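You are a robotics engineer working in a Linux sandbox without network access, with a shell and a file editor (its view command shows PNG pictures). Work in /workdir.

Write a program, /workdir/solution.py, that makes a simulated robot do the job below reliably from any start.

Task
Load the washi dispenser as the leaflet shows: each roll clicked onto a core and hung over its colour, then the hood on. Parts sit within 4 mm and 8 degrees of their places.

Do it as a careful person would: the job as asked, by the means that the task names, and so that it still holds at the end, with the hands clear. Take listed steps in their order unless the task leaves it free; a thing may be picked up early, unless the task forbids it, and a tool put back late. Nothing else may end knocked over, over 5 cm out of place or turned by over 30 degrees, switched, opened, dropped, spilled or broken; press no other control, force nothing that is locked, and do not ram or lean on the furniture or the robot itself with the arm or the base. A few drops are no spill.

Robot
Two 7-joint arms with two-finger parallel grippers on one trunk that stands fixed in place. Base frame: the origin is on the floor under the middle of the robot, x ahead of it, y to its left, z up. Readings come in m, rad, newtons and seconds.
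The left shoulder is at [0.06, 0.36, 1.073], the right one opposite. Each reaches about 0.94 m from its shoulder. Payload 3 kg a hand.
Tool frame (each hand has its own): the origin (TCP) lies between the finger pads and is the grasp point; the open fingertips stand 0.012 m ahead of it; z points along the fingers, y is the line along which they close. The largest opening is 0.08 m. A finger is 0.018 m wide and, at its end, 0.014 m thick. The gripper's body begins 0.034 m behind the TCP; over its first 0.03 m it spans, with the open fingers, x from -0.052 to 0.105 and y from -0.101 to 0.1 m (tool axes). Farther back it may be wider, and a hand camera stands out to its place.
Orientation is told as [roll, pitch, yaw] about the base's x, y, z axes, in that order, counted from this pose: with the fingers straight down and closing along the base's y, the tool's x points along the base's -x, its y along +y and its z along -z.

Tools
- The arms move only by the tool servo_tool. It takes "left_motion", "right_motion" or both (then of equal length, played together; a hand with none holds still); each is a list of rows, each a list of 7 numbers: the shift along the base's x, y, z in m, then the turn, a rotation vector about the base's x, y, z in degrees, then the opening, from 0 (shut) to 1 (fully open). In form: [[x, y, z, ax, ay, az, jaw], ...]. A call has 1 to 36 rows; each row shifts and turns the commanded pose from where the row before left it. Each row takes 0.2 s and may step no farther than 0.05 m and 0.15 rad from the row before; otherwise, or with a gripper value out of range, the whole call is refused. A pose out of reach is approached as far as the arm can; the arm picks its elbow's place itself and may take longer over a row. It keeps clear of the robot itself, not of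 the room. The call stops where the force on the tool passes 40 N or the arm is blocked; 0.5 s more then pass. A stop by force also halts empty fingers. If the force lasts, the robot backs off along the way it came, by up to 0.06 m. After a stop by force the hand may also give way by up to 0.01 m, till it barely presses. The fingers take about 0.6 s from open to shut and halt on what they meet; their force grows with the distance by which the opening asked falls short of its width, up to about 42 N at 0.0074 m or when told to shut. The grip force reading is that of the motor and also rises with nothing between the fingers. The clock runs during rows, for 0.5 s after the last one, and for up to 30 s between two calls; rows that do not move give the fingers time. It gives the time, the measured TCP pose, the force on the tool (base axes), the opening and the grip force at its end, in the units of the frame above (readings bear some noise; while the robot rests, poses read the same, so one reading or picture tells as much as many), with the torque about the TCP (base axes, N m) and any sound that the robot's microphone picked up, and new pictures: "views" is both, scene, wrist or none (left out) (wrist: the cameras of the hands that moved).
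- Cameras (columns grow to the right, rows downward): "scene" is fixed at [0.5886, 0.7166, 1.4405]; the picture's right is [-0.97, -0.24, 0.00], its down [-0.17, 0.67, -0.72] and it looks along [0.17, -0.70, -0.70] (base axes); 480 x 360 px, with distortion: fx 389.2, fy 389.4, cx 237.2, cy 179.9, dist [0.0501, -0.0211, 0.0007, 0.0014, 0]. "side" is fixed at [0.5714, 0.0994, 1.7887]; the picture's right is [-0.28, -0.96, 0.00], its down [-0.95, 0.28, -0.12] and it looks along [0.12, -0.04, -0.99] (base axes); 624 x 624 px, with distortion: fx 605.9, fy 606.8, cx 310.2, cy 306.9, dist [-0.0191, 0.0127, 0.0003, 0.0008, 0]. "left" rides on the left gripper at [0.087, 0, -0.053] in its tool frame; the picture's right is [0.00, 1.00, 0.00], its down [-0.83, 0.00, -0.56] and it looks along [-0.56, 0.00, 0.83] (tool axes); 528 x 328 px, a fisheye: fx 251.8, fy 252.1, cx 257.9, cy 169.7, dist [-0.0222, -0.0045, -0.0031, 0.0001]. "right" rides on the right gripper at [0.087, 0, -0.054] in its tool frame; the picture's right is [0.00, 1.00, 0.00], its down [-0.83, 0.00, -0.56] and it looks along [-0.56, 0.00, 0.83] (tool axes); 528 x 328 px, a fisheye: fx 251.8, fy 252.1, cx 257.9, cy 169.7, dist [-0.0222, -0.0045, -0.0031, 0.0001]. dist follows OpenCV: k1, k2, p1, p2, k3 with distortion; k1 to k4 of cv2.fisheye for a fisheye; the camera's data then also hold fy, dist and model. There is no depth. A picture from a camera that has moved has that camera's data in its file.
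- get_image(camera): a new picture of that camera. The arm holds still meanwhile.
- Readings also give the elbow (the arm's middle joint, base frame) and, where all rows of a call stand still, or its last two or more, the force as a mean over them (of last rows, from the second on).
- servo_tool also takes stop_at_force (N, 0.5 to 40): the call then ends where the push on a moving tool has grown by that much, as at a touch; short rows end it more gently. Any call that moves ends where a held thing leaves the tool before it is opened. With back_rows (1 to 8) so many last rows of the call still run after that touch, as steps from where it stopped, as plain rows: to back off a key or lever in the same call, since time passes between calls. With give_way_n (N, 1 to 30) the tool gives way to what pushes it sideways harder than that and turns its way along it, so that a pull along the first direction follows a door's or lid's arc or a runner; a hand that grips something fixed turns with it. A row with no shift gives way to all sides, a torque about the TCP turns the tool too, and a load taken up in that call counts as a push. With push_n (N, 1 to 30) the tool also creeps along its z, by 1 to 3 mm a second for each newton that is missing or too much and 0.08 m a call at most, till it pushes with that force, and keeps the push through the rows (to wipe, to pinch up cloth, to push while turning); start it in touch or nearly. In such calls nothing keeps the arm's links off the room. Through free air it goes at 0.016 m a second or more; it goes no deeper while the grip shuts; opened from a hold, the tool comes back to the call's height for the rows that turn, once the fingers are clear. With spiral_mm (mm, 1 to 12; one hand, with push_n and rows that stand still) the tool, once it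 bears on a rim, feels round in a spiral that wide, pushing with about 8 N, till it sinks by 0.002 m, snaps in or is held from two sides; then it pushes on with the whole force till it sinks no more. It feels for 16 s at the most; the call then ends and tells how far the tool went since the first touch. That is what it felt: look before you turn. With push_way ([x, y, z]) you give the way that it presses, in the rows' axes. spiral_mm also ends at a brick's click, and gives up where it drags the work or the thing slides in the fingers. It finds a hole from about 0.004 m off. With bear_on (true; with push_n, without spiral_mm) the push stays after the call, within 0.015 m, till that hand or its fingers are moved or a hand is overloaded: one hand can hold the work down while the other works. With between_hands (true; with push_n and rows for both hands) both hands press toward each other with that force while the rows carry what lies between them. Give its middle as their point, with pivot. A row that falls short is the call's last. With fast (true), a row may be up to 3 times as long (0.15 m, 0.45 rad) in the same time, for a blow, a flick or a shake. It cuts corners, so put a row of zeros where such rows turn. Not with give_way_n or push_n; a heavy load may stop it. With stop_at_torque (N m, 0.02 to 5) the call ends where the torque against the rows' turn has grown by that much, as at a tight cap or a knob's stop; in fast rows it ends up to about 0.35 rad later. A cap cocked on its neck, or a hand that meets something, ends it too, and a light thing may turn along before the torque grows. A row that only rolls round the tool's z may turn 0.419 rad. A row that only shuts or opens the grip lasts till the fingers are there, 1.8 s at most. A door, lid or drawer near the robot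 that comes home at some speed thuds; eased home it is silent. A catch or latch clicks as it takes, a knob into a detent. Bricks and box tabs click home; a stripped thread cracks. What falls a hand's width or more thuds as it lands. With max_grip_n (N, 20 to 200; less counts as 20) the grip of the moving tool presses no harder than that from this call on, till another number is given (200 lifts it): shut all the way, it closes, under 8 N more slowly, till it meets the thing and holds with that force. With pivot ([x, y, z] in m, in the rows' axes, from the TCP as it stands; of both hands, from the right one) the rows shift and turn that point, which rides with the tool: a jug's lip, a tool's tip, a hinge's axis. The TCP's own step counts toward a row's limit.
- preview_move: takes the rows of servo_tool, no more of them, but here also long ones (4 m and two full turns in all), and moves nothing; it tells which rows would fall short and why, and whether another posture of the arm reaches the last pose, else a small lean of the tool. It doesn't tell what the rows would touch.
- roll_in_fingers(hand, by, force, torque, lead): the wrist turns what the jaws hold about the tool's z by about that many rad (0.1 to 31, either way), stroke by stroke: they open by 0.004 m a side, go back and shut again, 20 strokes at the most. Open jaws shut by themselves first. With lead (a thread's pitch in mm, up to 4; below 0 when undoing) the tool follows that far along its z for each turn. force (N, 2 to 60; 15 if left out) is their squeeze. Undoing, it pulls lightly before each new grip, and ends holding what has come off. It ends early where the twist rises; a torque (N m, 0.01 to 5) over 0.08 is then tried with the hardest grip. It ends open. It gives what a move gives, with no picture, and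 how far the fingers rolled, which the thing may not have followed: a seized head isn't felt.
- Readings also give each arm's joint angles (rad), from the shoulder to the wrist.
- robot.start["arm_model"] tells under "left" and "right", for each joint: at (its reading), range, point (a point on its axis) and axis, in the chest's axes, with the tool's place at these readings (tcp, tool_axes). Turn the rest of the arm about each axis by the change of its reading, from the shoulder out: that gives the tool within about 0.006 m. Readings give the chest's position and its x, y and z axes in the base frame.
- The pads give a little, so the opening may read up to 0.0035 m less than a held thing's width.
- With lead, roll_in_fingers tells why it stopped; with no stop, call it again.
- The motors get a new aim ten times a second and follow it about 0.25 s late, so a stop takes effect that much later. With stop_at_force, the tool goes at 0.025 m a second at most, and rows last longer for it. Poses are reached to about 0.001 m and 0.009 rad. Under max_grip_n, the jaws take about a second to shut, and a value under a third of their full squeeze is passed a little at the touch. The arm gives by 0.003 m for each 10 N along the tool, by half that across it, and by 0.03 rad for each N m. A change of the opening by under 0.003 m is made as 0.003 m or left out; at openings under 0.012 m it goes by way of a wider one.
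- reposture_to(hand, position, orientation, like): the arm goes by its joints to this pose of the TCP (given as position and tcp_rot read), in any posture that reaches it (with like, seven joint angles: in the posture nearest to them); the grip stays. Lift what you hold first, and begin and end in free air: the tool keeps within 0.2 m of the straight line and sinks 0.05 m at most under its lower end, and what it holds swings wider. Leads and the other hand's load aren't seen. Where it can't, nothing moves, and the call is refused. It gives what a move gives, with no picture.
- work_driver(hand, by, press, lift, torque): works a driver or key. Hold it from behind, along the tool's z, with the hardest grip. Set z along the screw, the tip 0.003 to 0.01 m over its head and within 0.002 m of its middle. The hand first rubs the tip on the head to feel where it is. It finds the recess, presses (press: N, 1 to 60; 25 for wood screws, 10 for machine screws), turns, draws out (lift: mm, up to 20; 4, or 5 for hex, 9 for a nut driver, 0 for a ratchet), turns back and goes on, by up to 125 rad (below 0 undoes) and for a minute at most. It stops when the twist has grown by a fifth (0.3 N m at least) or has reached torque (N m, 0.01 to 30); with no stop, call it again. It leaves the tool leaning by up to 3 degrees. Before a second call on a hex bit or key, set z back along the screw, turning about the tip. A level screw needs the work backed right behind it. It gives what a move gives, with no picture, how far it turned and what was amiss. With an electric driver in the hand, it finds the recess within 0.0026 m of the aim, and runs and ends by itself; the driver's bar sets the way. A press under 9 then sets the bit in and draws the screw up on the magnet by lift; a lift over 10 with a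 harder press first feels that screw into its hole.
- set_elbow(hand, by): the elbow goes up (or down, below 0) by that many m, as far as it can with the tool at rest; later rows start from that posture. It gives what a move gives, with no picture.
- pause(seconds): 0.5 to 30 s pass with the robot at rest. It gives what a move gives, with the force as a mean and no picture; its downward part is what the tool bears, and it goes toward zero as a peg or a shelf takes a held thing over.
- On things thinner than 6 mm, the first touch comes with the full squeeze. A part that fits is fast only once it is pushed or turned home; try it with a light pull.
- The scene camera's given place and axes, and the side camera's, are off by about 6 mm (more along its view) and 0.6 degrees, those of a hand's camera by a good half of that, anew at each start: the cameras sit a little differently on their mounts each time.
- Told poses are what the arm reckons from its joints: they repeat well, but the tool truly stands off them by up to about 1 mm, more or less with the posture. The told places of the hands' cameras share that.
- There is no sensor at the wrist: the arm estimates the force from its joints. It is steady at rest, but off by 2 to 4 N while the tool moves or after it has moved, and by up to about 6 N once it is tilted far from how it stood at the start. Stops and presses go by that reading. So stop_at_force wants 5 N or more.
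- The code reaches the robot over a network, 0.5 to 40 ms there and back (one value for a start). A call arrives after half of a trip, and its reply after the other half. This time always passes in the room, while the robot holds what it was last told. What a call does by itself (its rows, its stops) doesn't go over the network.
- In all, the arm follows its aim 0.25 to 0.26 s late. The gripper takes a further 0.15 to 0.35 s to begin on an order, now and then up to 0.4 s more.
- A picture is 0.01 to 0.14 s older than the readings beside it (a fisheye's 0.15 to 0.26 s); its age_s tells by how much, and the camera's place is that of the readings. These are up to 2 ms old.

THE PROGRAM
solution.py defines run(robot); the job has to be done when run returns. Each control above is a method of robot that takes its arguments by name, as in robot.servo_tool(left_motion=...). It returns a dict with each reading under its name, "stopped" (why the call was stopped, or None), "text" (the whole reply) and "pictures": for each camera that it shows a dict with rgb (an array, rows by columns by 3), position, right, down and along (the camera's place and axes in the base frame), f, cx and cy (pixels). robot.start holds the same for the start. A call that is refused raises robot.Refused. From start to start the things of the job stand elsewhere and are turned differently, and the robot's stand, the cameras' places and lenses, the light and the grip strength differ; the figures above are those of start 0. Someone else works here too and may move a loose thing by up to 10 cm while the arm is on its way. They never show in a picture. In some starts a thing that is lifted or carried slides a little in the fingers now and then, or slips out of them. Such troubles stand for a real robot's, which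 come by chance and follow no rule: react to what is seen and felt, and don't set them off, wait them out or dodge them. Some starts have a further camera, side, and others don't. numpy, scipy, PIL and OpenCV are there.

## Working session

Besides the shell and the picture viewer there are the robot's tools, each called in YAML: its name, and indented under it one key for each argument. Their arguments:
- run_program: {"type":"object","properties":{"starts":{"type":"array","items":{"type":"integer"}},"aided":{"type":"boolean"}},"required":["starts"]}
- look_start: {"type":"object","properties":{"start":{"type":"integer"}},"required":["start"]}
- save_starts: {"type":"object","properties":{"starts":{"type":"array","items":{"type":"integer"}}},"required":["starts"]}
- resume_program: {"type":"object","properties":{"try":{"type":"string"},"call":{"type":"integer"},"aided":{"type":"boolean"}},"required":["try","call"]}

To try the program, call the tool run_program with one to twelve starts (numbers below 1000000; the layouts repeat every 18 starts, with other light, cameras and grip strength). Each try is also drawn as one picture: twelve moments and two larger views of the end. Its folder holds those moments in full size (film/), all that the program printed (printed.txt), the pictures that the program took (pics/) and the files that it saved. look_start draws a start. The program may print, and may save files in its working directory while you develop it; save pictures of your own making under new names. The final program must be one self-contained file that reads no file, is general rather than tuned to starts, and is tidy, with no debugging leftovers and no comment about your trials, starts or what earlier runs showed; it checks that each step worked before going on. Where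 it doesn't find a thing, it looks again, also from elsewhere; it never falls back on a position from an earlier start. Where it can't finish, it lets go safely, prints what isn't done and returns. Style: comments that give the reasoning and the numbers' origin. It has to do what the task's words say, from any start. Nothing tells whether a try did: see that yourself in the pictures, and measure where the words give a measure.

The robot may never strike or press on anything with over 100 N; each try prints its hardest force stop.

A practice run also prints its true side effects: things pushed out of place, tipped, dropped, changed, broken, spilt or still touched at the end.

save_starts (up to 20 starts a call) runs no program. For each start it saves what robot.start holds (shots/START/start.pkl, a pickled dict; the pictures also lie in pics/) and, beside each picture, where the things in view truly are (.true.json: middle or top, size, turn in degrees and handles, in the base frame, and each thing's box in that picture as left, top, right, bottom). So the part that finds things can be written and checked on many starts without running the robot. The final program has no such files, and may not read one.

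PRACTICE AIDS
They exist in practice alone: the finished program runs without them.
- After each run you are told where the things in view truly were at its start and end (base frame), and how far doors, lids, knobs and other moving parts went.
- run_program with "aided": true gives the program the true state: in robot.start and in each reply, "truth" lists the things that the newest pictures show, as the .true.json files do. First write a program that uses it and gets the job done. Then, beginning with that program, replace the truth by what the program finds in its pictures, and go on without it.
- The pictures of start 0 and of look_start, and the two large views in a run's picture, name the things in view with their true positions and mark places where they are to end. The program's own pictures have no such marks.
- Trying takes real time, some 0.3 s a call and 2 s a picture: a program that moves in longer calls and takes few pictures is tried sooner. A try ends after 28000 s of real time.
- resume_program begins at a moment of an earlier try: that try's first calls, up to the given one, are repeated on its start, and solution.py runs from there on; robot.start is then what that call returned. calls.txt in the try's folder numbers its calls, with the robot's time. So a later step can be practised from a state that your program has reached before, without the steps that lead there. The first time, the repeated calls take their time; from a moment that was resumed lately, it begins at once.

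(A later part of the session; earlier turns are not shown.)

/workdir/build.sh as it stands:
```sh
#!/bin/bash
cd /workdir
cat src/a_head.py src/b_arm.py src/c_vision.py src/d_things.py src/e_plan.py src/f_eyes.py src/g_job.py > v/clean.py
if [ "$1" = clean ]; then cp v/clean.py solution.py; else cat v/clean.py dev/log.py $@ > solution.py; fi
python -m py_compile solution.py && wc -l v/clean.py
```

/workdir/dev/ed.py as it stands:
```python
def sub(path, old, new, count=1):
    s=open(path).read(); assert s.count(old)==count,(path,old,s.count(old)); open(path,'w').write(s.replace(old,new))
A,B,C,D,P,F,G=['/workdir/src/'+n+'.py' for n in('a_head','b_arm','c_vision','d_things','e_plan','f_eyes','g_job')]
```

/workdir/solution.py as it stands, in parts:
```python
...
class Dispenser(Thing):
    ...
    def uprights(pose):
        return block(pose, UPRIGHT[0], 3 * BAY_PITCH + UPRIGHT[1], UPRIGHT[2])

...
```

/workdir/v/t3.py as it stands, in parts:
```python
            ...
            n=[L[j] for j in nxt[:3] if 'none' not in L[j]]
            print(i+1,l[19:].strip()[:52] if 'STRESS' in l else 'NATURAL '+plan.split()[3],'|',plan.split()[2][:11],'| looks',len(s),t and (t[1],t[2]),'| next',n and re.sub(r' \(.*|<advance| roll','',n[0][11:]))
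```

```bash
cd /workdir && sed -n 28,60p runs/043_start3008/log.txt | sed 's/<advance//g' | cut -c1-260; grep -h -c "at 40 N" runs/0[2-4]*/log.txt | tr '\n' ' '; echo; grep -h "at 40 N" runs/0[2-4]*/log.txt | awk '{print $4}' | sort | uniq -c; grep -h -E "play (left|right) 1 6 " runs/04[1-3]*/log.txt | wc -l
```

```text
    search yellow roll 0.7s (0.6255 0.0472 0.7839 t69) ag 0.91 sight 0.88 ev 66 err [ 0.5  0.2 -0.1] tilt 71 ([0.625, 0.047, 0.784], 71)
  view 16 look<look_around<find right [0.606 0.059 0.899]
  view 17 look<look_around<find right [0.607 0.033 0.899]
    search yellow roll 1.5s (0.6253 0.0472 0.7842 t69) ag 0.93 sight 0.92 ev 160 err [0.3 0.2 0.2] tilt 71 ([0.625, 0.047, 0.784], 71)
PLAN t=355 shift_aside<toward_core yellow roll 0.0s none
PLAN t=355 toward_core yellow roll 0.0s none
PLAN t=355 shift_aside<toward_core yellow roll 0.0s none
PLAN t=355 toward_core yellow roll 0.0s none
PLAN t=355 shift_aside<toward_core yellow roll 0.0s none
PLAN t=355 toward_core yellow roll 0.0s none
PLAN t=355 shift_aside<toward_core yellow roll 0.0s none
PLAN t=355 toward_core yellow roll 0.0s none
PLAN t=355 shift_aside yellow roll 0.0s none
PLAN t=355 shift_aside yellow roll 0.0s none
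PLAN t=355 shift_aside yellow roll 11.2s FACES right cost 22.4 (0.617 0.050 0.810 yaw 73 th 1 sl 0) -> (0.538 0.024 0.796 yaw 90 th 20 sl 0) h 0.864 via 0
  view 18 pick right [0.617 0.05  0.864]
    confirm yellow roll True ag 0.81 sight 0.99 (0.6250 0.0464 0.7857 t71) moved 1.7 mm 2.1 deg err [ 0.  -0.6  1.7] tilt 71
      play right 1 12 aim [0.6179 0.0492 0.8095] err [-0.4 -0.1  0.3] F [-1.0, 1.4, 1.6] w 0.0616  
      play right 1 aim [0.6179 0.0492 0.8095] err [ 0.1 -0.3  0.3] F [-1.2, 1.6, 1.4] w 0.0133  
  view 19 set_down<shift_aside right [0.538 0.024 0.844]
      play right 4 aim [0.5385 0.023  0.8074] err [-0.2 -0.9 -0.9] F [0.4, -0.4, -0.2] w 0.0 ['stopped in row 3 (right hand): the held thing left the tool; the commanded pose is now the'] 
    !!! missing after bring yellow roll
  view 20 look<find right [0.527 0.021 0.923]
    search yellow roll 0.2s (0.5705 0.0007 0.7581 t4) ag 0.90 sight 1.00 ev 62 err [-0.5 -0.3  2.1] tilt 0 ([0.571, 0.001, 0.756], 0)
  view 21 look<look_around<find right [0.551 0.013 0.873]
  view 22 look<look_around<find right [ 0.553 -0.014  0.873]
    search yellow roll 0.4s (0.5708 0.0010 0.7566 t2) ag 0.93 sight 1.00 ev 173 err [-0.2 -0.   0.6] tilt 0 ([0.571, 0.001, 0.756], 0)
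PLAN t=397 toward_core yellow roll 0.2s FROM_ABOVE left cost 0.7 (0.571 0.001 0.764 yaw -10 th -2 sl 0) -> (0.590 0.318 0.798 yaw 30 th 0 sl -0) h 0.846 via 0
  view 23 pick left [0.571 0.    0.819]
    confirm yellow roll True ag 0.93 sight 1.00 (0.5700 0.0009 0.7576 t1) moved 1.3 mm 1.4 deg err [-1.  -0.1  1.6] tilt 0
      play left 1 12 aim [0.5699 0.0009 0.7639] err [ 0.4 -0.2 -0.6] F [-2.0, -2.0, 1.0] w 0.0641  
      play left 1 aim [0.5699 0.0009 0.7639] err [ 0.3 -0.2 -0.5] F [-1.8, -1.3, 1.3] w 0.041  
  view 24 give_core<toward_core left [0.59  0.318 0.846]
0 0 0 0 1 0 0 0 0 0 0 0 1 0 0 0 0 0 0 0 0 0 0 0 0 0 0 0 0 1 0 0 0 0 2 0 1 0 0 0 1 
      2 23
      3 6
      2 aim
117
```

```bash
cd /workdir && ./build.sh clean && diff v/final_candidate2.py solution.py; awk 'length>120{print FILENAME": "FNR}' solution.py; python3 -m pyflakes solution.py 2>&1 | head -5
```

```text
1769 v/clean.py
10a11
> from itertools import permutations
710,711c711,714
<         on_plinth = clearance(points[..., None, :] * (1, 1, 0), scene.dispenser.blocks()[:1]) < 4 * MM
<         return points[..., 2] - scene.floor_height(points, margin=4 * MM) - on_plinth * (PLINTH[2] + MM), Z
---
>         ground = scene.floor_height(points, margin=4 * MM)
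>         for step, margin in zip(scene.dispenser.blocks(), (4 * MM, 2.5 * MM)):
>             ground = np.where(clearance(points[..., None, :] * (1, 1, 0), [step]) < margin, step[-1] + MM, ground)
>         return points[..., 2] - ground, Z
876a880
> LEAST_GAP = 2.5 * MM                    # around the fingers: the tool is 1 mm off at most, a measured place 1.5 mm
889a894,898
>     spare: float = LEAST_GAP        # under the fingertips
>     stand: object = None            # for a roll that leans: gives the standing pose that the grip is laid out for
> 
>     def frame(self, pose):
>         return self.stand(pose) if self.stand else pose
924a934
>     via: tuple = ()         # points over which the way bends
928,929c938,944
<         """The corners of the way from taking to letting go."""
<         return [raised(pose, self.height - pose[2, 3]) for pose in (self.take, self.put)] + [self.put]
---
>         """The corners of the way from taking to letting go. The hand turns evenly along it."""
>         points = np.array([self.take[:3, 3], *self.via, self.put[:3, 3]])
>         points[:, 2] = self.height
>         gone = np.append(0, np.cumsum(np.linalg.norm(np.diff(points, axis=0), axis=1) + 1e-9))
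>         corners = blend(self.take, self.put, gone / gone[-1])
>         corners[:, :3, 3] = points
>         return [*corners, self.put]
960,961c975,976
<         """The tool poses drawn back along the fingers until the tips are 2.5 mm over whatever lies under them."""
<         tips = finger_points(hold.opening)
---
>         """The tool poses drawn back along the fingers until the tips, as they shut, clear whatever lies under them."""
>         tips = np.vstack([finger_points(opening) for opening in (hold.opening, hold.width)])
966c981
<         back = (2.5 * MM - heights.min(axis=-1)) / np.maximum(-np.sum(along * up, axis=-1), 0.3)
---
>         back = (hold.spare - heights.min(axis=-1)) / np.maximum(-np.sum(along * up, axis=-1), 0.3)
990,991c1005,1007
<         gap = np.minimum(clearance(fingers, blocks), clearance(hand, blocks + self.scene.floor()))
<         cost[live] += 5 * shortfall(gap, 14 * MM, 2.5 * MM)
---
>         gap = np.minimum(clearance(fingers + (LEAST_GAP - hold.spare) * Z, blocks),
>                          clearance(hand, blocks + self.scene.floor()))
>         cost[live] += 5 * shortfall(gap, 14 * MM, LEAST_GAP)
1012c1028,1029
<         takes = {arm: self.rate(arm, thing, [thing.pose], hold) for arm in self.arms}
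---
>         start = hold.frame(thing.pose)
>         takes = {arm: self.rate(arm, thing, [start], hold) for arm in self.arms}
1035c1052
<                     grip = np.linalg.inv(thing.pose) @ take[lean, a]
---
>                     grip = np.linalg.inv(start) @ take[lean, a]
1038c1055
<                     if self.set_height(plan, thing):
---
>                     if self.set_way(plan, thing):
1042,1043c1059,1060
<     def set_height(self, plan, thing):
<         """Finds the lowest height at which the thing can be carried, since a slip from low down does least harm."""
---
>     def set_way(self, plan, thing):
>         """Finds a way past dispenser and hood rather than over them: on those, a roll that falls can get caught."""
1045a1063,1081
>         dispenser, hood = self.scene.dispenser, self.scene.hood
>         traps = [dispenser.uprights(dispenser.pose), *(() if thing is hood else hood.blocks())]
>         berth = ROLL_R + 16 * MM        # a roll falls for 0.1 s, and goes on by 15 mm meanwhile
> 
>         def cost(via):
>             """The way's length; where it runs over a trap it counts sixfold."""
>             points = np.array([plan.take[:3, 3], *via, plan.put[:3, 3]]) * (1, 1, 0)
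>             over = clearance(np.linspace(points[:-1], points[1:], 40)[..., None, :], traps) < berth
>             return np.linalg.norm(np.diff(points, axis=0), axis=1) @ (1 + 5 * over.mean(axis=0))
> 
>         corners = apply(dispenser.pose, box(np.add(PLATE[:2], berth), 0))
>         detours = sorted((via for count in (1, 2) for via in permutations(corners, count)), key=cost)
>         for plan.via in [via for via in detours[:3] if cost(via) < cost(()) - 20 * MM] + [()]:
>             if self.set_height(plan, thing):
>                 return True
>         return False
> 
>     def set_height(self, plan, thing):
>         """Finds the lowest height at which the thing can be carried, since a fall from low down does least harm."""
1050c1086
<             across = apply(way(stops[0], stops[1:2], step=15 * MM), points)
---
>             across = apply(way(stops[0], stops[1:-1], step=15 * MM), points)
1267c1303
< # For a roll that has fallen into a tight place: with the very fingertips, or, if it stands, by its faces over the pins.
---
> # For a roll that has fallen into a tight place: with the very fingertips.
1269d1304
< BY_FACES = Hold({-90: 3, 90: 3}, width=16 * MM, opening=30 * MM, back=(19 * MM, 25 * MM), hinge=(1, 0, 0))
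1275a1311,1338
> def by_faces(roll):
>     """The grip on the top of a roll that stands or leans: above its pins, and with 5 mm of pad on it at least."""
>     def tipped_up(pose):
>         """The jaws tip it up about its foot. From a lean of 28 degrees on, a finger would ride over its tread."""
>         if abs(pose[2, 2]) > np.sin(np.radians(28)):
>             return pose
>         axis = np.copysign(1, pose[2, 2]) * pose[:3, 2]
>         foot = pose[:3, 3] - ROLL_HALF * axis - ROLL_R * unit(Z - axis[2] * axis)
>         return aligned(pose, foot + ROLL_HALF * unit(axis * (1, 1, 0)) + ROLL_R * Z, unit(pose[:3, 2] * (1, 1, 0)))
> 
>     opening = min(30 * MM + 4 * ROLL_R * abs(roll.pose[2, 2]), FULL_OPENING)      # so that its leaning top fits in
>     return Hold({-90: 3, 90: 3}, 16 * MM, opening, back=(19 * MM, 29 * MM), hinge=X, spare=0, stand=tipped_up)
> 
> 
> def by_edges(dispenser):
>     """The grip on a roll that is hooked on an upright: down beside the row of them, on what sticks out of it."""
>     def beside(pose):
>         local = np.linalg.inv(dispenser.pose) @ pose
>         side = np.copysign(1, local[0, 2] * local[2, 2] if abs(local[2, 2]) > 0.3 else local[0, 3])
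>         # Half a finger is 9 mm wide, and 3 mm stay free.
>         stand = dispenser.pose @ shift((side * (UPRIGHT[0] + 12 * MM), local[1, 3], PLINTH[2] + ROLL_R))
>         if distance(stand, pose) > ROLL_R or abs(local[0, 2]) < 0.5:
>             return pose
>         return aligned(pose, stand[:3, 3], np.copysign(1, local[0, 2]) * stand[:3, 0])
> 
>     return Hold({-90: 3, 90: 3}, opening=56 * MM, stand=beside)
> 
> 
1448a1512
>             frame = plan.hold.frame(frame)
1495c1559
<             stops = [*plan.stops()[:2], raised(plan.put, thing.hover)]
---
>             stops = [*plan.stops()[:-1], raised(plan.put, thing.hover)]
1500c1564
<                 if plan.hold is not BY_FACES:       # held by its faces, a roll cannot tip
---
>                 if not plan.hold.stand:     # a roll that is only being freed needs no measuring
1517c1581,1582
<                 self.carry(plan, *(raised(pose, plan.height - pose[2, 3]) for pose in (arm.aim, plan.put, put)))
---
>                 stops = arm.aim, *reversed(plan.stops()[1:-1]), put
>                 self.carry(plan, *(raised(pose, plan.height - pose[2, 3]) for pose in stops))
1541c1606,1607
<         return step(roll) or any(self.shift_aside(roll, hold, next_hold) for hold in (EITHER_END, BY_TIPS, BY_FACES))
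---
>         holds = EITHER_END, BY_TIPS, by_faces(roll), by_edges(self.scene.dispenser)
>         return step(roll) or any(self.shift_aside(roll, hold, next_hold) for hold in holds)
1569c1635
<         if hold is BY_FACES:
---
>         if hold.stand:
1636c1702
<             detours = [self.planner.plan(roll, hold, stands, ease) for hold in (HALF_WAY, BY_FACES)]
---
>             detours = [self.planner.plan(roll, hold, stands, ease) for hold in (HALF_WAY, by_faces(roll))]
python3.13: No module named pyflakes
```

```bash
cd /workdir && python3 - <<'E'
import sys; sys.path.insert(0,'dev')
from ed import *
sub(G,'''        """The jaws tip it up about its foot. From a lean of 28 degrees on, a finger would ride over its tread."""
''','''        """The jaws tip it up about its foot. Past a lean of 28 degrees, a finger that clears the uprights has less
        than 3 mm of its face to push on and would ride over the tread."""
''')
sub(G,'''        side = np.copysign(1, local[0, 2] * local[2, 2] if abs(local[2, 2]) > 0.3 else local[0, 3])
        # Half a finger is 9 mm wide, and 3 mm stay free.
''','''        # It sticks out on the side that its upper face looks to; if it stands, on the side where its middle is.
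        side = np.copysign(1, local[0, 2] * local[2, 2] if abs(local[2, 2]) > 0.3 else local[0, 3])
        # The pads' middle is half a finger's width (9 mm) and a gap of 3 mm from the uprights.
''')
E
./build.sh clean; awk 'length>120{print FILENAME": "FNR}' solution.py; cp solution.py v/final_candidate3.py; mkdir -p v/bak8; cp src/*.py v/bak8/
```

```text
1771 v/clean.py
```

run_program:
  starts: [5004,5005,5006,5007,5008,5009,5010,5011,5012,5013,5014,5015]

```text
start 5004: the program ran to its end; ended at 854 s after 447 calls; force stops 0; side effects: none; picture: runs/044_start5004/film.png
truly, at the start (base frame, m): tape core middle [0.69, 0.24, 0.79], turned 90.0 degrees; tape core middle [0.69, 0.318, 0.79], turned 90.0 degrees; tape core middle [0.69, 0.396, 0.79], turned 90.0 degrees; tape core middle [0.78, 0.24, 0.79], turned 90.0 degrees; tape core middle [0.78, 0.318, 0.79], turned 90.0 degrees; tape core middle [0.78, 0.396, 0.79], turned 90.0 degrees; dust hood middle [0.878, 0.101, 0.788], turned 58.0 degrees; red washi roll middle [0.855, -0.088, 0.756], turned 124.0 degrees; orange washi roll middle [0.674, -0.352, 0.747], turned -109.0 degrees; yellow washi roll middle [0.776, -0.146, 0.756], turned -117.0 degrees; green washi roll middle [0.78, -0.246, 0.756], turned 90.0 degrees; blue washi roll middle [0.598, -0.209, 0.756], turned -77.0 degrees; purple washi roll middle [0.64, -0.013, 0.756], turned 176.0 degrees; washi dispenser middle [0.74, 0.075, 0.772], turned -90.0 degrees
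truly, at the end (base frame, m): tape core middle [0.738, 0.152, 0.786], turned 0.0 degrees; tape core middle [0.737, 0.089, 0.786], turned 180.0 degrees; tape core middle [0.737, -0.003, 0.786], turned 0.0 degrees; tape core middle [0.737, 0.12, 0.786], turned 0.0 degrees; tape core middle [0.737, 0.058, 0.786], turned -1.0 degrees; tape core middle [0.737, 0.028, 0.786], turned 180.0 degrees; dust hood middle [0.737, 0.074, 0.795], turned 90.0 degrees; red washi roll middle [0.738, 0.152, 0.786], turned 0.0 degrees; orange washi roll middle [0.737, 0.12, 0.786], turned 0.0 degrees; yellow washi roll middle [0.737, 0.089, 0.786], turned 0.0 degrees; green washi roll middle [0.737, 0.058, 0.786], turned 179.0 degrees; blue washi roll middle [0.737, 0.028, 0.786], turned 0.0 degrees; purple washi roll middle [0.737, -0.003, 0.786], turned 180.0 degrees

start 5005: the program ran to its end; ended at 596 s after 339 calls; force stops 1, the hardest at 40 N; side effects: none; picture: runs/044_start5005/film.png
truly, at the start (base frame, m): tape core middle [0.54, 0.19, 0.79], turned 90.0 degrees; tape core middle [0.54, 0.268, 0.79], turned 90.0 degrees; tape core middle [0.54, 0.346, 0.79], turned 90.0 degrees; tape core middle [0.63, 0.19, 0.79], turned 90.0 degrees; tape core middle [0.63, 0.268, 0.79], turned 90.0 degrees; tape core middle [0.63, 0.346, 0.79], turned 90.0 degrees; dust hood middle [0.772, 0.068, 0.786], turned 75.0 degrees; red washi roll middle [0.681, -0.231, 0.756], turned -135.0 degrees; orange washi roll middle [0.512, -0.235, 0.756], turned 10.0 degrees; yellow washi roll middle [0.475, -0.404, 0.747], turned 27.0 degrees; green washi roll middle [0.63, -0.296, 0.756], turned 90.0 degrees; blue washi roll middle [0.445, -0.067, 0.756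], turned -129.0 degrees; purple washi roll middle [0.444, -0.215, 0.756], turned -25.0 degrees; washi dispenser middle [0.59, 0.025, 0.772], turned -90.0 degrees; loading board middle [0.59, 0.025, 0.76], turned -90.0 degrees
truly, at the end (base frame, m): tape core middle [0.589, 0.104, 0.786], turned 0.0 degrees; tape core middle [0.589, 0.072, 0.786], turned 1.0 degrees; tape core middle [0.589, -0.02, 0.786], turned 0.0 degrees; tape core middle [0.589, 0.041, 0.786], turned 1.0 degrees; tape core middle [0.589, 0.01, 0.786], turned 0.0 degrees; tape core middle [0.589, -0.051, 0.786], turned -179.0 degrees; dust hood middle [0.588, 0.026, 0.795], turned 91.0 degrees; red washi roll middle [0.589, 0.104, 0.786], turned -180.0 degrees; orange washi roll middle [0.589, 0.072, 0.786], turned 1.0 degrees; yellow washi roll middle [0.589, 0.041, 0.786], turned 1.0 degrees; green washi roll middle [0.589, 0.01, 0.786], turned 0.0 degrees; blue washi roll middle [0.589, -0.02, 0.786], turned -179.0 degrees; purple washi roll middle [0.589, -0.051, 0.786], turned 1.0 degrees

start 5006: the program ran to its end; ended at 702 s after 390 calls; force stops 0; side effects: none; picture: runs/044_start5006/film.png
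truly, at the start (base frame, m): tape core middle [0.59, 0.24, 0.79], turned 90.0 degrees; tape core middle [0.59, 0.318, 0.79], turned 90.0 degrees; tape core middle [0.59, 0.396, 0.79], turned 90.0 degrees; tape core middle [0.68, 0.24, 0.79], turned 90.0 degrees; tape core middle [0.68, 0.318, 0.79], turned 90.0 degrees; tape core middle [0.68, 0.396, 0.79], turned 90.0 degrees; dust hood middle [0.817, -0.132, 0.786], turned 84.0 degrees; red washi roll middle [0.77, 0.096, 0.756], turned 63.0 degrees; orange washi roll middle [0.549, -0.235, 0.756], turned 71.0 degrees; yellow washi roll middle [0.659, -0.177, 0.756], turned 22.0 degrees; green washi roll middle [0.68, -0.246, 0.756], turned 90.0 degrees; blue washi roll middle [0.56, 0.098, 0.756], turned -29.0 degrees; purple washi roll middle [0.602, -0.383, 0.747], turned 82.0 degrees; washi dispenser middle [0.64, 0.075, 0.772], turned -90.0 degrees; loading board middle [0.64, 0.075, 0.76], turned -90.0 degrees
truly, at the end (base frame, m): tape core middle [0.641, 0.154, 0.786], turned 0.0 degrees; tape core middle [0.641, 0.091, 0.786], turned 0.0 degrees; tape core middle [0.641, -0.001, 0.786], turned 180.0 degrees; tape core middle [0.641, 0.122, 0.786], turned 0.0 degrees; tape core middle [0.641, 0.06, 0.786], turned 180.0 degrees; tape core middle [0.641, 0.029, 0.786], turned -180.0 degrees; dust hood middle [0.641, 0.075, 0.795], turned 90.0 degrees; red washi roll middle [0.641, 0.154, 0.786], turned 0.0 degrees; orange washi roll middle [0.641, 0.122, 0.786], turned 180.0 degrees; yellow washi roll middle [0.641, 0.091, 0.786], turned 0.0 degrees; green washi roll middle [0.641, 0.06, 0.786], turned 180.0 degrees; blue washi roll middle [0.641, 0.029, 0.786], turned 0.0 degrees; purple washi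 roll middle [0.641, -0.001, 0.786], turned 180.0 degrees

start 5007: the program ran to its end; ended at 649 s after 348 calls; force stops 0; side effects: none; picture: runs/044_start5007/film.png
truly, at the start (base frame, m): tape core middle [0.54, 0.14, 0.79], turned 90.0 degrees; tape core middle [0.54, 0.218, 0.79], turned 90.0 degrees; tape core middle [0.54, 0.296, 0.79], turned 90.0 degrees; tape core middle [0.63, 0.14, 0.79], turned 90.0 degrees; tape core middle [0.63, 0.218, 0.79], turned 90.0 degrees; tape core middle [0.63, 0.296, 0.79], turned 90.0 degrees; dust hood middle [0.464, 0.053, 0.788], turned -92.0 degrees; red washi roll middle [0.468, -0.204, 0.756], turned -81.0 degrees; orange washi roll middle [0.695, -0.168, 0.756], turned 65.0 degrees; yellow washi roll middle [0.52, -0.271, 0.756], turned -73.0 degrees; green washi roll middle [0.63, -0.346, 0.756], turned 90.0 degrees; blue washi roll middle [0.696, -0.243, 0.756], turned -23.0 degrees; purple washi roll middle [0.61, -0.483, 0.747], turned 175.0 degrees; washi dispenser middle [0.59, -0.025, 0.772], turned -90.0 degrees; loading board middle [0.59, -0.025, 0.76], turned -90.0 degrees
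truly, at the end (base frame, m): tape core middle [0.59, -0.009, 0.786], turned -180.0 degrees; tape core middle [0.59, -0.041, 0.786], turned 180.0 degrees; tape core middle [0.59, -0.103, 0.786], turned 180.0 degrees; tape core middle [0.59, 0.052, 0.786], turned 180.0 degrees; tape core middle [0.59, 0.021, 0.786], turned 180.0 degrees; tape core middle [0.59, -0.072, 0.786], turned 180.0 degrees; dust hood middle [0.591, -0.025, 0.795], turned -90.0 degrees; red washi roll middle [0.59, 0.052, 0.786], turned 0.0 degrees; orange washi roll middle [0.59, 0.021, 0.786], turned 180.0 degrees; yellow washi roll middle [0.59, -0.009, 0.786], turned 0.0 degrees; green washi roll middle [0.59, -0.041, 0.786], turned 180.0 degrees; blue washi roll middle [0.59, -0.072, 0.786], turned 0.0 degrees; purple washi roll middle [0.59, -0.103, 0.786], turned 0.0 degrees
truly, parts that move: pink mailer left front ear turns from 90 (shut) to 0 (open) degrees: -0 at the start, -0 to -0 on the way, -0 at the end; pink mailer front wall turns from 90 (shut) to 0 (open) degrees: 0 at the start, 0 to 0 on the way, 0 at the end; pink mailer right front ear turns from 90 (shut) to 0 (open) degrees: -0 at the start, -0 to -0 on the way, -0 at the end

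start 5008: the program ran to its end; ended at 780 s after 412 calls; force stops 0; side effects: none; picture: runs/044_start5008/film.png
truly, at the start (base frame, m): tape core middle [0.69, 0.24, 0.79], turned 90.0 degrees; tape core middle [0.69, 0.318, 0.79], turned 90.0 degrees; tape core middle [0.69, 0.396, 0.79], turned 90.0 degrees; tape core middle [0.78, 0.24, 0.79], turned 90.0 degrees; tape core middle [0.78, 0.318, 0.79], turned 90.0 degrees; tape core middle [0.78, 0.396, 0.79], turned 90.0 degrees; dust hood middle [0.874, 0.074, 0.788], turned 99.0 degrees; red washi roll middle [0.672, -0.181, 0.756], turned -26.0 degrees; orange washi roll middle [0.626, -0.096, 0.756], turned 109.0 degrees; yellow washi roll middle [0.623, -0.354, 0.747], turned 58.0 degrees; green washi roll middle [0.78, -0.246, 0.756], turned 90.0 degrees; blue washi roll middle [0.828, -0.365, 0.747], turned 65.0 degrees; purple washi roll middle [0.882, -0.246, 0.756], turned -139.0 degrees
truly, at the end (base frame, m): tape core middle [0.74, 0.152, 0.786], turned 0.0 degrees; tape core middle [0.74, 0.091, 0.786], turned 0.0 degrees; tape core middle [0.74, -0.003, 0.786], turned -180.0 degrees; tape core middle [0.74, 0.121, 0.786], turned 1.0 degrees; tape core middle [0.74, 0.059, 0.786], turned 0.0 degrees; tape core middle [0.74, 0.028, 0.786], turned -180.0 degrees; dust hood middle [0.741, 0.075, 0.795], turned 90.0 degrees; red washi roll middle [0.74, 0.152, 0.786], turned 180.0 degrees; orange washi roll middle [0.74, 0.121, 0.786], turned -179.0 degrees; yellow washi roll middle [0.74, 0.091, 0.786], turned 0.0 degrees; green washi roll middle [0.74, 0.059, 0.786], turned 0.0 degrees; blue washi roll middle [0.74, 0.028, 0.786], turned -180.0 degrees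; purple washi roll middle [0.74, -0.003, 0.786], turned 0.0 degrees

start 5009: the program ran to its end; ended at 693 s after 368 calls; force stops 0; side effects: none; picture: runs/044_start5009/film.png
truly, at the start (base frame, m): tape core middle [0.39, 0.14, 0.79], turned 90.0 degrees; tape core middle [0.39, 0.218, 0.79], turned 90.0 degrees; tape core middle [0.39, 0.296, 0.79], turned 90.0 degrees; tape core middle [0.48, 0.14, 0.79], turned 90.0 degrees; tape core middle [0.48, 0.218, 0.79], turned 90.0 degrees; tape core middle [0.48, 0.296, 0.79], turned 90.0 degrees; dust hood middle [0.55, -0.025, 0.788], turned -90.0 degrees; red washi roll middle [0.629, -0.137, 0.747], turned 22.0 degrees; orange washi roll middle [0.322, -0.006, 0.756], turned -174.0 degrees; yellow washi roll middle [0.351, -0.092, 0.756], turned 40.0 degrees; green washi roll middle [0.48, -0.346, 0.756], turned 90.0 degrees; blue washi roll middle [0.345, -0.165, 0.756], turned 0.0 degrees; purple washi roll middle [0.35, 0.074, 0.756], turned -53.0 degrees; washi dispenser middle [0.44, -0.025, 0.772], turned -90.0 degrees; dispenser leaflet middle [0.822, -0.019, 0.873], turned -96.0 degrees; loading board middle [0.44, -0.025, 0.76], turned -90.0 degrees
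truly, at the end (base frame, m): tape core middle [0.44, 0.021, 0.786], turned -180.0 degrees; tape core middle [0.44, -0.008, 0.786], turned 0.0 degrees; tape core middle [0.44, -0.072, 0.786], turned -180.0 degrees; tape core middle [0.44, 0.052, 0.786], turned -179.0 degrees; tape core middle [0.44, -0.04, 0.786], turned -180.0 degrees; tape core middle [0.44, -0.102, 0.786], turned 1.0 degrees; dust hood middle [0.44, -0.025, 0.795], turned -90.0 degrees; red washi roll middle [0.44, 0.052, 0.786], turned -179.0 degrees; orange washi roll middle [0.44, 0.021, 0.786], turned -180.0 degrees; yellow washi roll middle [0.44, -0.01, 0.786], turned 0.0 degrees; green washi roll middle [0.44, -0.04, 0.786], turned 0.0 degrees; blue washi roll middle [0.44, -0.072, 0.786], turned -180.0 degrees; purple washi roll middle [0.44, -0.102, 0.786], turned -179.0 degrees

start 5010: the program ran to its end; ended at 723 s after 391 calls; force stops 0; side effects: none; picture: runs/044_start5010/film.png
truly, at the start (base frame, m): tape core middle [0.59, 0.14, 0.79], turned 90.0 degrees; tape core middle [0.59, 0.218, 0.79], turned 90.0 degrees; tape core middle [0.59, 0.296, 0.79], turned 90.0 degrees; tape core middle [0.68, 0.14, 0.79], turned 90.0 degrees; tape core middle [0.68, 0.218, 0.79], turned 90.0 degrees; tape core middle [0.68, 0.296, 0.79], turned 90.0 degrees; dust hood middle [0.756, 0.265, 0.788], turned 89.0 degrees; red washi roll middle [0.523, -0.197, 0.756], turned 17.0 degrees; orange washi roll middle [0.729, -0.13, 0.756], turned -27.0 degrees; yellow washi roll middle [0.816, -0.429, 0.747], turned -89.0 degrees; green washi roll middle [0.68, -0.346, 0.756], turned 90.0 degrees; blue washi roll middle [0.772, -0.344, 0.756], turned 173.0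 degrees; purple washi roll middle [0.791, -0.208, 0.756], turned 124.0 degrees; washi dispenser middle [0.64, -0.025, 0.772], turned -90.0 degrees; loading board middle [0.64, -0.025, 0.76], turned -90.0 degrees
truly, at the end (base frame, m): tape core middle [0.64, 0.053, 0.786], turned 0.0 degrees; tape core middle [0.64, 0.021, 0.786], turned 0.0 degrees; tape core middle [0.64, -0.041, 0.786], turned 0.0 degrees; tape core middle [0.64, -0.009, 0.786], turned 0.0 degrees; tape core middle [0.64, -0.072, 0.786], turned 0.0 degrees; tape core middle [0.64, -0.103, 0.786], turned 0.0 degrees; dust hood middle [0.641, -0.025, 0.795], turned 90.0 degrees; red washi roll middle [0.64, 0.053, 0.786], turned 0.0 degrees; orange washi roll middle [0.64, 0.021, 0.786], turned -180.0 degrees; yellow washi roll middle [0.64, -0.009, 0.786], turned -180.0 degrees; green washi roll middle [0.64, -0.041, 0.786], turned -180.0 degrees; blue washi roll middle [0.64, -0.072, 0.786], turned -180.0 degrees; purple washi roll middle [0.64, -0.103, 0.786], turned -180.0 degrees

start 5011: the program ran to its end; ended at 640 s after 347 calls; force stops 0; side effects: none; picture: runs/044_start5011/film.png
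truly, at the start (base frame, m): tape core middle [0.64, 0.14, 0.79], turned 90.0 degrees; tape core middle [0.64, 0.218, 0.79], turned 90.0 degrees; tape core middle [0.64, 0.296, 0.79], turned 90.0 degrees; tape core middle [0.73, 0.14, 0.79], turned 90.0 degrees; tape core middle [0.73, 0.218, 0.79], turned 90.0 degrees; tape core middle [0.73, 0.296, 0.79], turned 90.0 degrees; dust hood middle [0.841, 0.103, 0.788], turned 104.0 degrees; red washi roll middle [0.876, -0.136, 0.747], turned 169.0 degrees; orange washi roll middle [0.814, -0.052, 0.756], turned 59.0 degrees; yellow washi roll middle [0.662, -0.279, 0.756], turned -48.0 degrees; green washi roll middle [0.73, -0.346, 0.756], turned 90.0 degrees; blue washi roll middle [0.56, -0.24, 0.756], turned -49.0 degrees; purple washi roll middle [0.601, 0.084, 0.756], turned -175.0 degrees; washi dispenser middle [0.69, -0.025, 0.772], turned -90.0 degrees; loading board middle [0.69, -0.025, 0.76], turned -90.0 degrees
truly, at the end (base frame, m): tape core middle [0.69, 0.053, 0.786], turned 0.0 degrees; tape core middle [0.69, 0.021, 0.786], turned 0.0 degrees; tape core middle [0.69, -0.071, 0.786], turned 0.0 degrees; tape core middle [0.69, -0.009, 0.786], turned 0.0 degrees; tape core middle [0.69, -0.041, 0.786], turned 0.0 degrees; tape core middle [0.69, -0.102, 0.786], turned -180.0 degrees; dust hood middle [0.69, -0.024, 0.795], turned 90.0 degrees; red washi roll middle [0.69, 0.053, 0.786], turned -180.0 degrees; orange washi roll middle [0.69, 0.021, 0.786], turned 0.0 degrees; yellow washi roll middle [0.69, -0.009, 0.786], turned -180.0 degrees; green washi roll middle [0.69, -0.041, 0.786], turned -180.0 degrees; blue washi roll middle [0.69, -0.071, 0.786], turned -180.0 degrees; purple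 washi roll middle [0.69, -0.102, 0.786], turned -180.0 degrees

start 5012: the program ran to its end; ended at 634 s after 340 calls; force stops 0; side effects: none; picture: runs/044_start5012/film.png
truly, at the start (base frame, m): tape core middle [0.54, 0.14, 0.79], turned 90.0 degrees; tape core middle [0.54, 0.218, 0.79], turned 90.0 degrees; tape core middle [0.54, 0.296, 0.79], turned 90.0 degrees; tape core middle [0.63, 0.14, 0.79], turned 90.0 degrees; tape core middle [0.63, 0.218, 0.79], turned 90.0 degrees; tape core middle [0.63, 0.296, 0.79], turned 90.0 degrees; dust hood middle [0.742, -0.34, 0.785], turned 77.0 degrees; red washi roll middle [0.444, -0.36, 0.756], turned -149.0 degrees; orange washi roll middle [0.498, -0.027, 0.756], turned -34.0 degrees; yellow washi roll middle [0.757, -0.073, 0.753], turned 64.0 degrees; green washi roll middle [0.63, -0.346, 0.756], turned 90.0 degrees; blue washi roll middle [0.717, -0.187, 0.756], turned 11.0 degrees; purple washi roll middle [0.67, 0.062, 0.756], turned -178.0 degrees; washi dispenser middle [0.59, -0.025, 0.772], turned -90.0 degrees; loading board middle [0.59, -0.025, 0.76], turned -90.0 degrees
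truly, at the end (base frame, m): tape core middle [0.59, 0.053, 0.786], turned 0.0 degrees; tape core middle [0.59, -0.01, 0.786], turned 0.0 degrees; tape core middle [0.59, -0.072, 0.786], turned 0.0 degrees; tape core middle [0.59, 0.021, 0.786], turned -180.0 degrees; tape core middle [0.59, -0.041, 0.786], turned 0.0 degrees; tape core middle [0.59, -0.102, 0.786], turned 180.0 degrees; dust hood middle [0.59, -0.025, 0.795], turned 90.0 degrees; red washi roll middle [0.59, 0.053, 0.786], turned -180.0 degrees; orange washi roll middle [0.59, 0.021, 0.786], turned 0.0 degrees; yellow washi roll middle [0.59, -0.01, 0.786], turned 0.0 degrees; green washi roll middle [0.59, -0.041, 0.786], turned 0.0 degrees; blue washi roll middle [0.59, -0.072, 0.786], turned 0.0 degrees; purple washi roll middle [0.59, -0.102, 0.786], turned 0.0 degrees

start 5013: the program ran to its end; ended at 626 s after 348 calls; force stops 0; side effects: none; picture: runs/044_start5013/film.png
truly, at the start (base frame, m): tape core middle [0.59, 0.14, 0.79], turned 90.0 degrees; tape core middle [0.59, 0.218, 0.79], turned 90.0 degrees; tape core middle [0.59, 0.296, 0.79], turned 90.0 degrees; tape core middle [0.68, 0.14, 0.79], turned 90.0 degrees; tape core middle [0.68, 0.218, 0.79], turned 90.0 degrees; tape core middle [0.68, 0.296, 0.79], turned 90.0 degrees; dust hood middle [0.778, 0.17, 0.788], turned -96.0 degrees; red washi roll middle [0.523, -0.091, 0.756], turned -132.0 degrees; orange washi roll middle [0.781, -0.027, 0.756], turned -7.0 degrees; yellow washi roll middle [0.638, -0.275, 0.756], turned 24.0 degrees; green washi roll middle [0.68, -0.346, 0.756], turned 90.0 degrees; blue washi roll middle [0.492, -0.193, 0.756], turned -178.0 degrees;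 purple washi roll middle [0.762, -0.092, 0.756], turned 82.0 degrees; washi dispenser middle [0.64, -0.025, 0.772], turned -90.0 degrees; loading board middle [0.64, -0.025, 0.76], turned -90.0 degrees
truly, at the end (base frame, m): tape core middle [0.64, 0.053, 0.786], turned 0.0 degrees; tape core middle [0.64, 0.022, 0.786], turned 0.0 degrees; tape core middle [0.639, -0.041, 0.786], turned 0.0 degrees; tape core middle [0.64, -0.009, 0.786], turned 0.0 degrees; tape core middle [0.639, -0.071, 0.786], turned 0.0 degrees; tape core middle [0.64, -0.103, 0.786], turned 0.0 degrees; dust hood middle [0.64, -0.025, 0.795], turned -90.0 degrees; red washi roll middle [0.64, 0.053, 0.786], turned 180.0 degrees; orange washi roll middle [0.64, 0.022, 0.786], turned 0.0 degrees; yellow washi roll middle [0.64, -0.009, 0.786], turned 0.0 degrees; green washi roll middle [0.639, -0.041, 0.786], turned 0.0 degrees; blue washi roll middle [0.639, -0.071, 0.786], turned 180.0 degrees; purple washi roll middle [0.64, -0.103, 0.786], turned -180.0 degrees

start 5014: the program ran to its end; ended at 689 s after 370 calls; force stops 0; side effects: none; picture: runs/044_start5014/film.png
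truly, at the start (base frame, m): tape core middle [0.59, 0.24, 0.79], turned 90.0 degrees; tape core middle [0.59, 0.318, 0.79], turned 90.0 degrees; tape core middle [0.59, 0.396, 0.79], turned 90.0 degrees; tape core middle [0.68, 0.24, 0.79], turned 90.0 degrees; tape core middle [0.68, 0.318, 0.79], turned 90.0 degrees; tape core middle [0.68, 0.396, 0.79], turned 90.0 degrees; dust hood middle [0.491, 0.003, 0.788], turned -75.0 degrees; red washi roll middle [0.792, 0.154, 0.756], turned 179.0 degrees; orange washi roll middle [0.741, -0.113, 0.756], turned -170.0 degrees; yellow washi roll middle [0.665, -0.165, 0.756], turned 139.0 degrees; green washi roll middle [0.68, -0.246, 0.756], turned 90.0 degrees; blue washi roll middle [0.554, -0.172, 0.756], turned 116.0 degrees; purple washi roll middle [0.827, -0.018, 0.747], turned 86.0 degrees; washi dispenser middle [0.64, 0.075, 0.772], turned -90.0 degrees; loading board middle [0.64, 0.075, 0.76], turned -90.0 degrees
truly, at the end (base frame, m): tape core middle [0.64, 0.153, 0.786], turned 0.0 degrees; tape core middle [0.641, 0.09, 0.786], turned 0.0 degrees; tape core middle [0.64, -0.002, 0.786], turned -180.0 degrees; tape core middle [0.64, 0.121, 0.786], turned 0.0 degrees; tape core middle [0.641, 0.059, 0.786], turned 0.0 degrees; tape core middle [0.641, 0.028, 0.786], turned -180.0 degrees; dust hood middle [0.64, 0.075, 0.795], turned -90.0 degrees; red washi roll middle [0.64, 0.153, 0.786], turned 0.0 degrees; orange washi roll middle [0.64, 0.121, 0.786], turned 180.0 degrees; yellow washi roll middle [0.641, 0.09, 0.786], turned 0.0 degrees; green washi roll middle [0.641, 0.059, 0.786], turned 0.0 degrees; blue washi roll middle [0.641, 0.028, 0.786], turned -180.0 degrees; purple washi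 roll middle [0.64, -0.002, 0.786], turned -180.0 degrees

start 5015: the program ran to its end; ended at 662 s after 348 calls; force stops 1, the hardest at 40 N; side effects: none; picture: runs/044_start5015/film.png
truly, at the start (base frame, m): tape core middle [0.59, 0.24, 0.79], turned 90.0 degrees; tape core middle [0.59, 0.318, 0.79], turned 90.0 degrees; tape core middle [0.59, 0.396, 0.79], turned 90.0 degrees; tape core middle [0.68, 0.24, 0.79], turned 90.0 degrees; tape core middle [0.68, 0.318, 0.79], turned 90.0 degrees; tape core middle [0.68, 0.396, 0.79], turned 90.0 degrees; dust hood middle [0.775, 0.171, 0.788], turned 76.0 degrees; red washi roll middle [0.511, 0.095, 0.756], turned 119.0 degrees; orange washi roll middle [0.762, -0.092, 0.756], turned 99.0 degrees; yellow washi roll middle [0.542, -0.219, 0.756], turned 80.0 degrees; green washi roll middle [0.68, -0.246, 0.756], turned 90.0 degrees; blue washi roll middle [0.553, 0.022, 0.756], turned 23.0 degrees; purple washi roll middle [0.497, -0.089, 0.756], turned 45.0 degrees; washi dispenser middle [0.64, 0.075, 0.772], turned -90.0 degrees; loading board middle [0.64, 0.075, 0.76], turned -90.0 degrees
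truly, at the end (base frame, m): tape core middle [0.638, 0.153, 0.786], turned 0.0 degrees; tape core middle [0.639, 0.091, 0.786], turned 0.0 degrees; tape core middle [0.638, -0.003, 0.786], turned -180.0 degrees; tape core middle [0.639, 0.121, 0.786], turned 0.0 degrees; tape core middle [0.639, 0.059, 0.786], turned 0.0 degrees; tape core middle [0.638, 0.029, 0.786], turned -180.0 degrees; dust hood middle [0.639, 0.075, 0.795], turned 90.0 degrees; red washi roll middle [0.638, 0.153, 0.786], turned 0.0 degrees; orange washi roll middle [0.639, 0.121, 0.786], turned 0.0 degrees; yellow washi roll middle [0.639, 0.091, 0.786], turned 0.0 degrees; green washi roll middle [0.639, 0.059, 0.786], turned -180.0 degrees; blue washi roll middle [0.638, 0.029, 0.786], turned 0.0 degrees; purple washi roll middle [0.638, -0.003, 0.786], turned -180.0 degrees
```

```bash
cd /workdir && cmp solution.py v/final_candidate3.py && echo same && ls runs | tail -30 && ls runs/044_start5004
```

```text
same
040_start3007
040_start3008
040_start3009
040_start3010
040_start3011
041_start0
041_start1
041_start2
041_start3
041_start4
041_start5
042_start0
042_start1
042_start2
042_start3
042_start4
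042_start5
043_start3008
044_start5004
044_start5005
044_start5006
044_start5007
044_start5008
044_start5009
044_start5010
044_start5011
044_start5012
044_start5013
044_start5014
044_start5015
calls.txt
film
film.png
pics
printed.txt
solution.py
```

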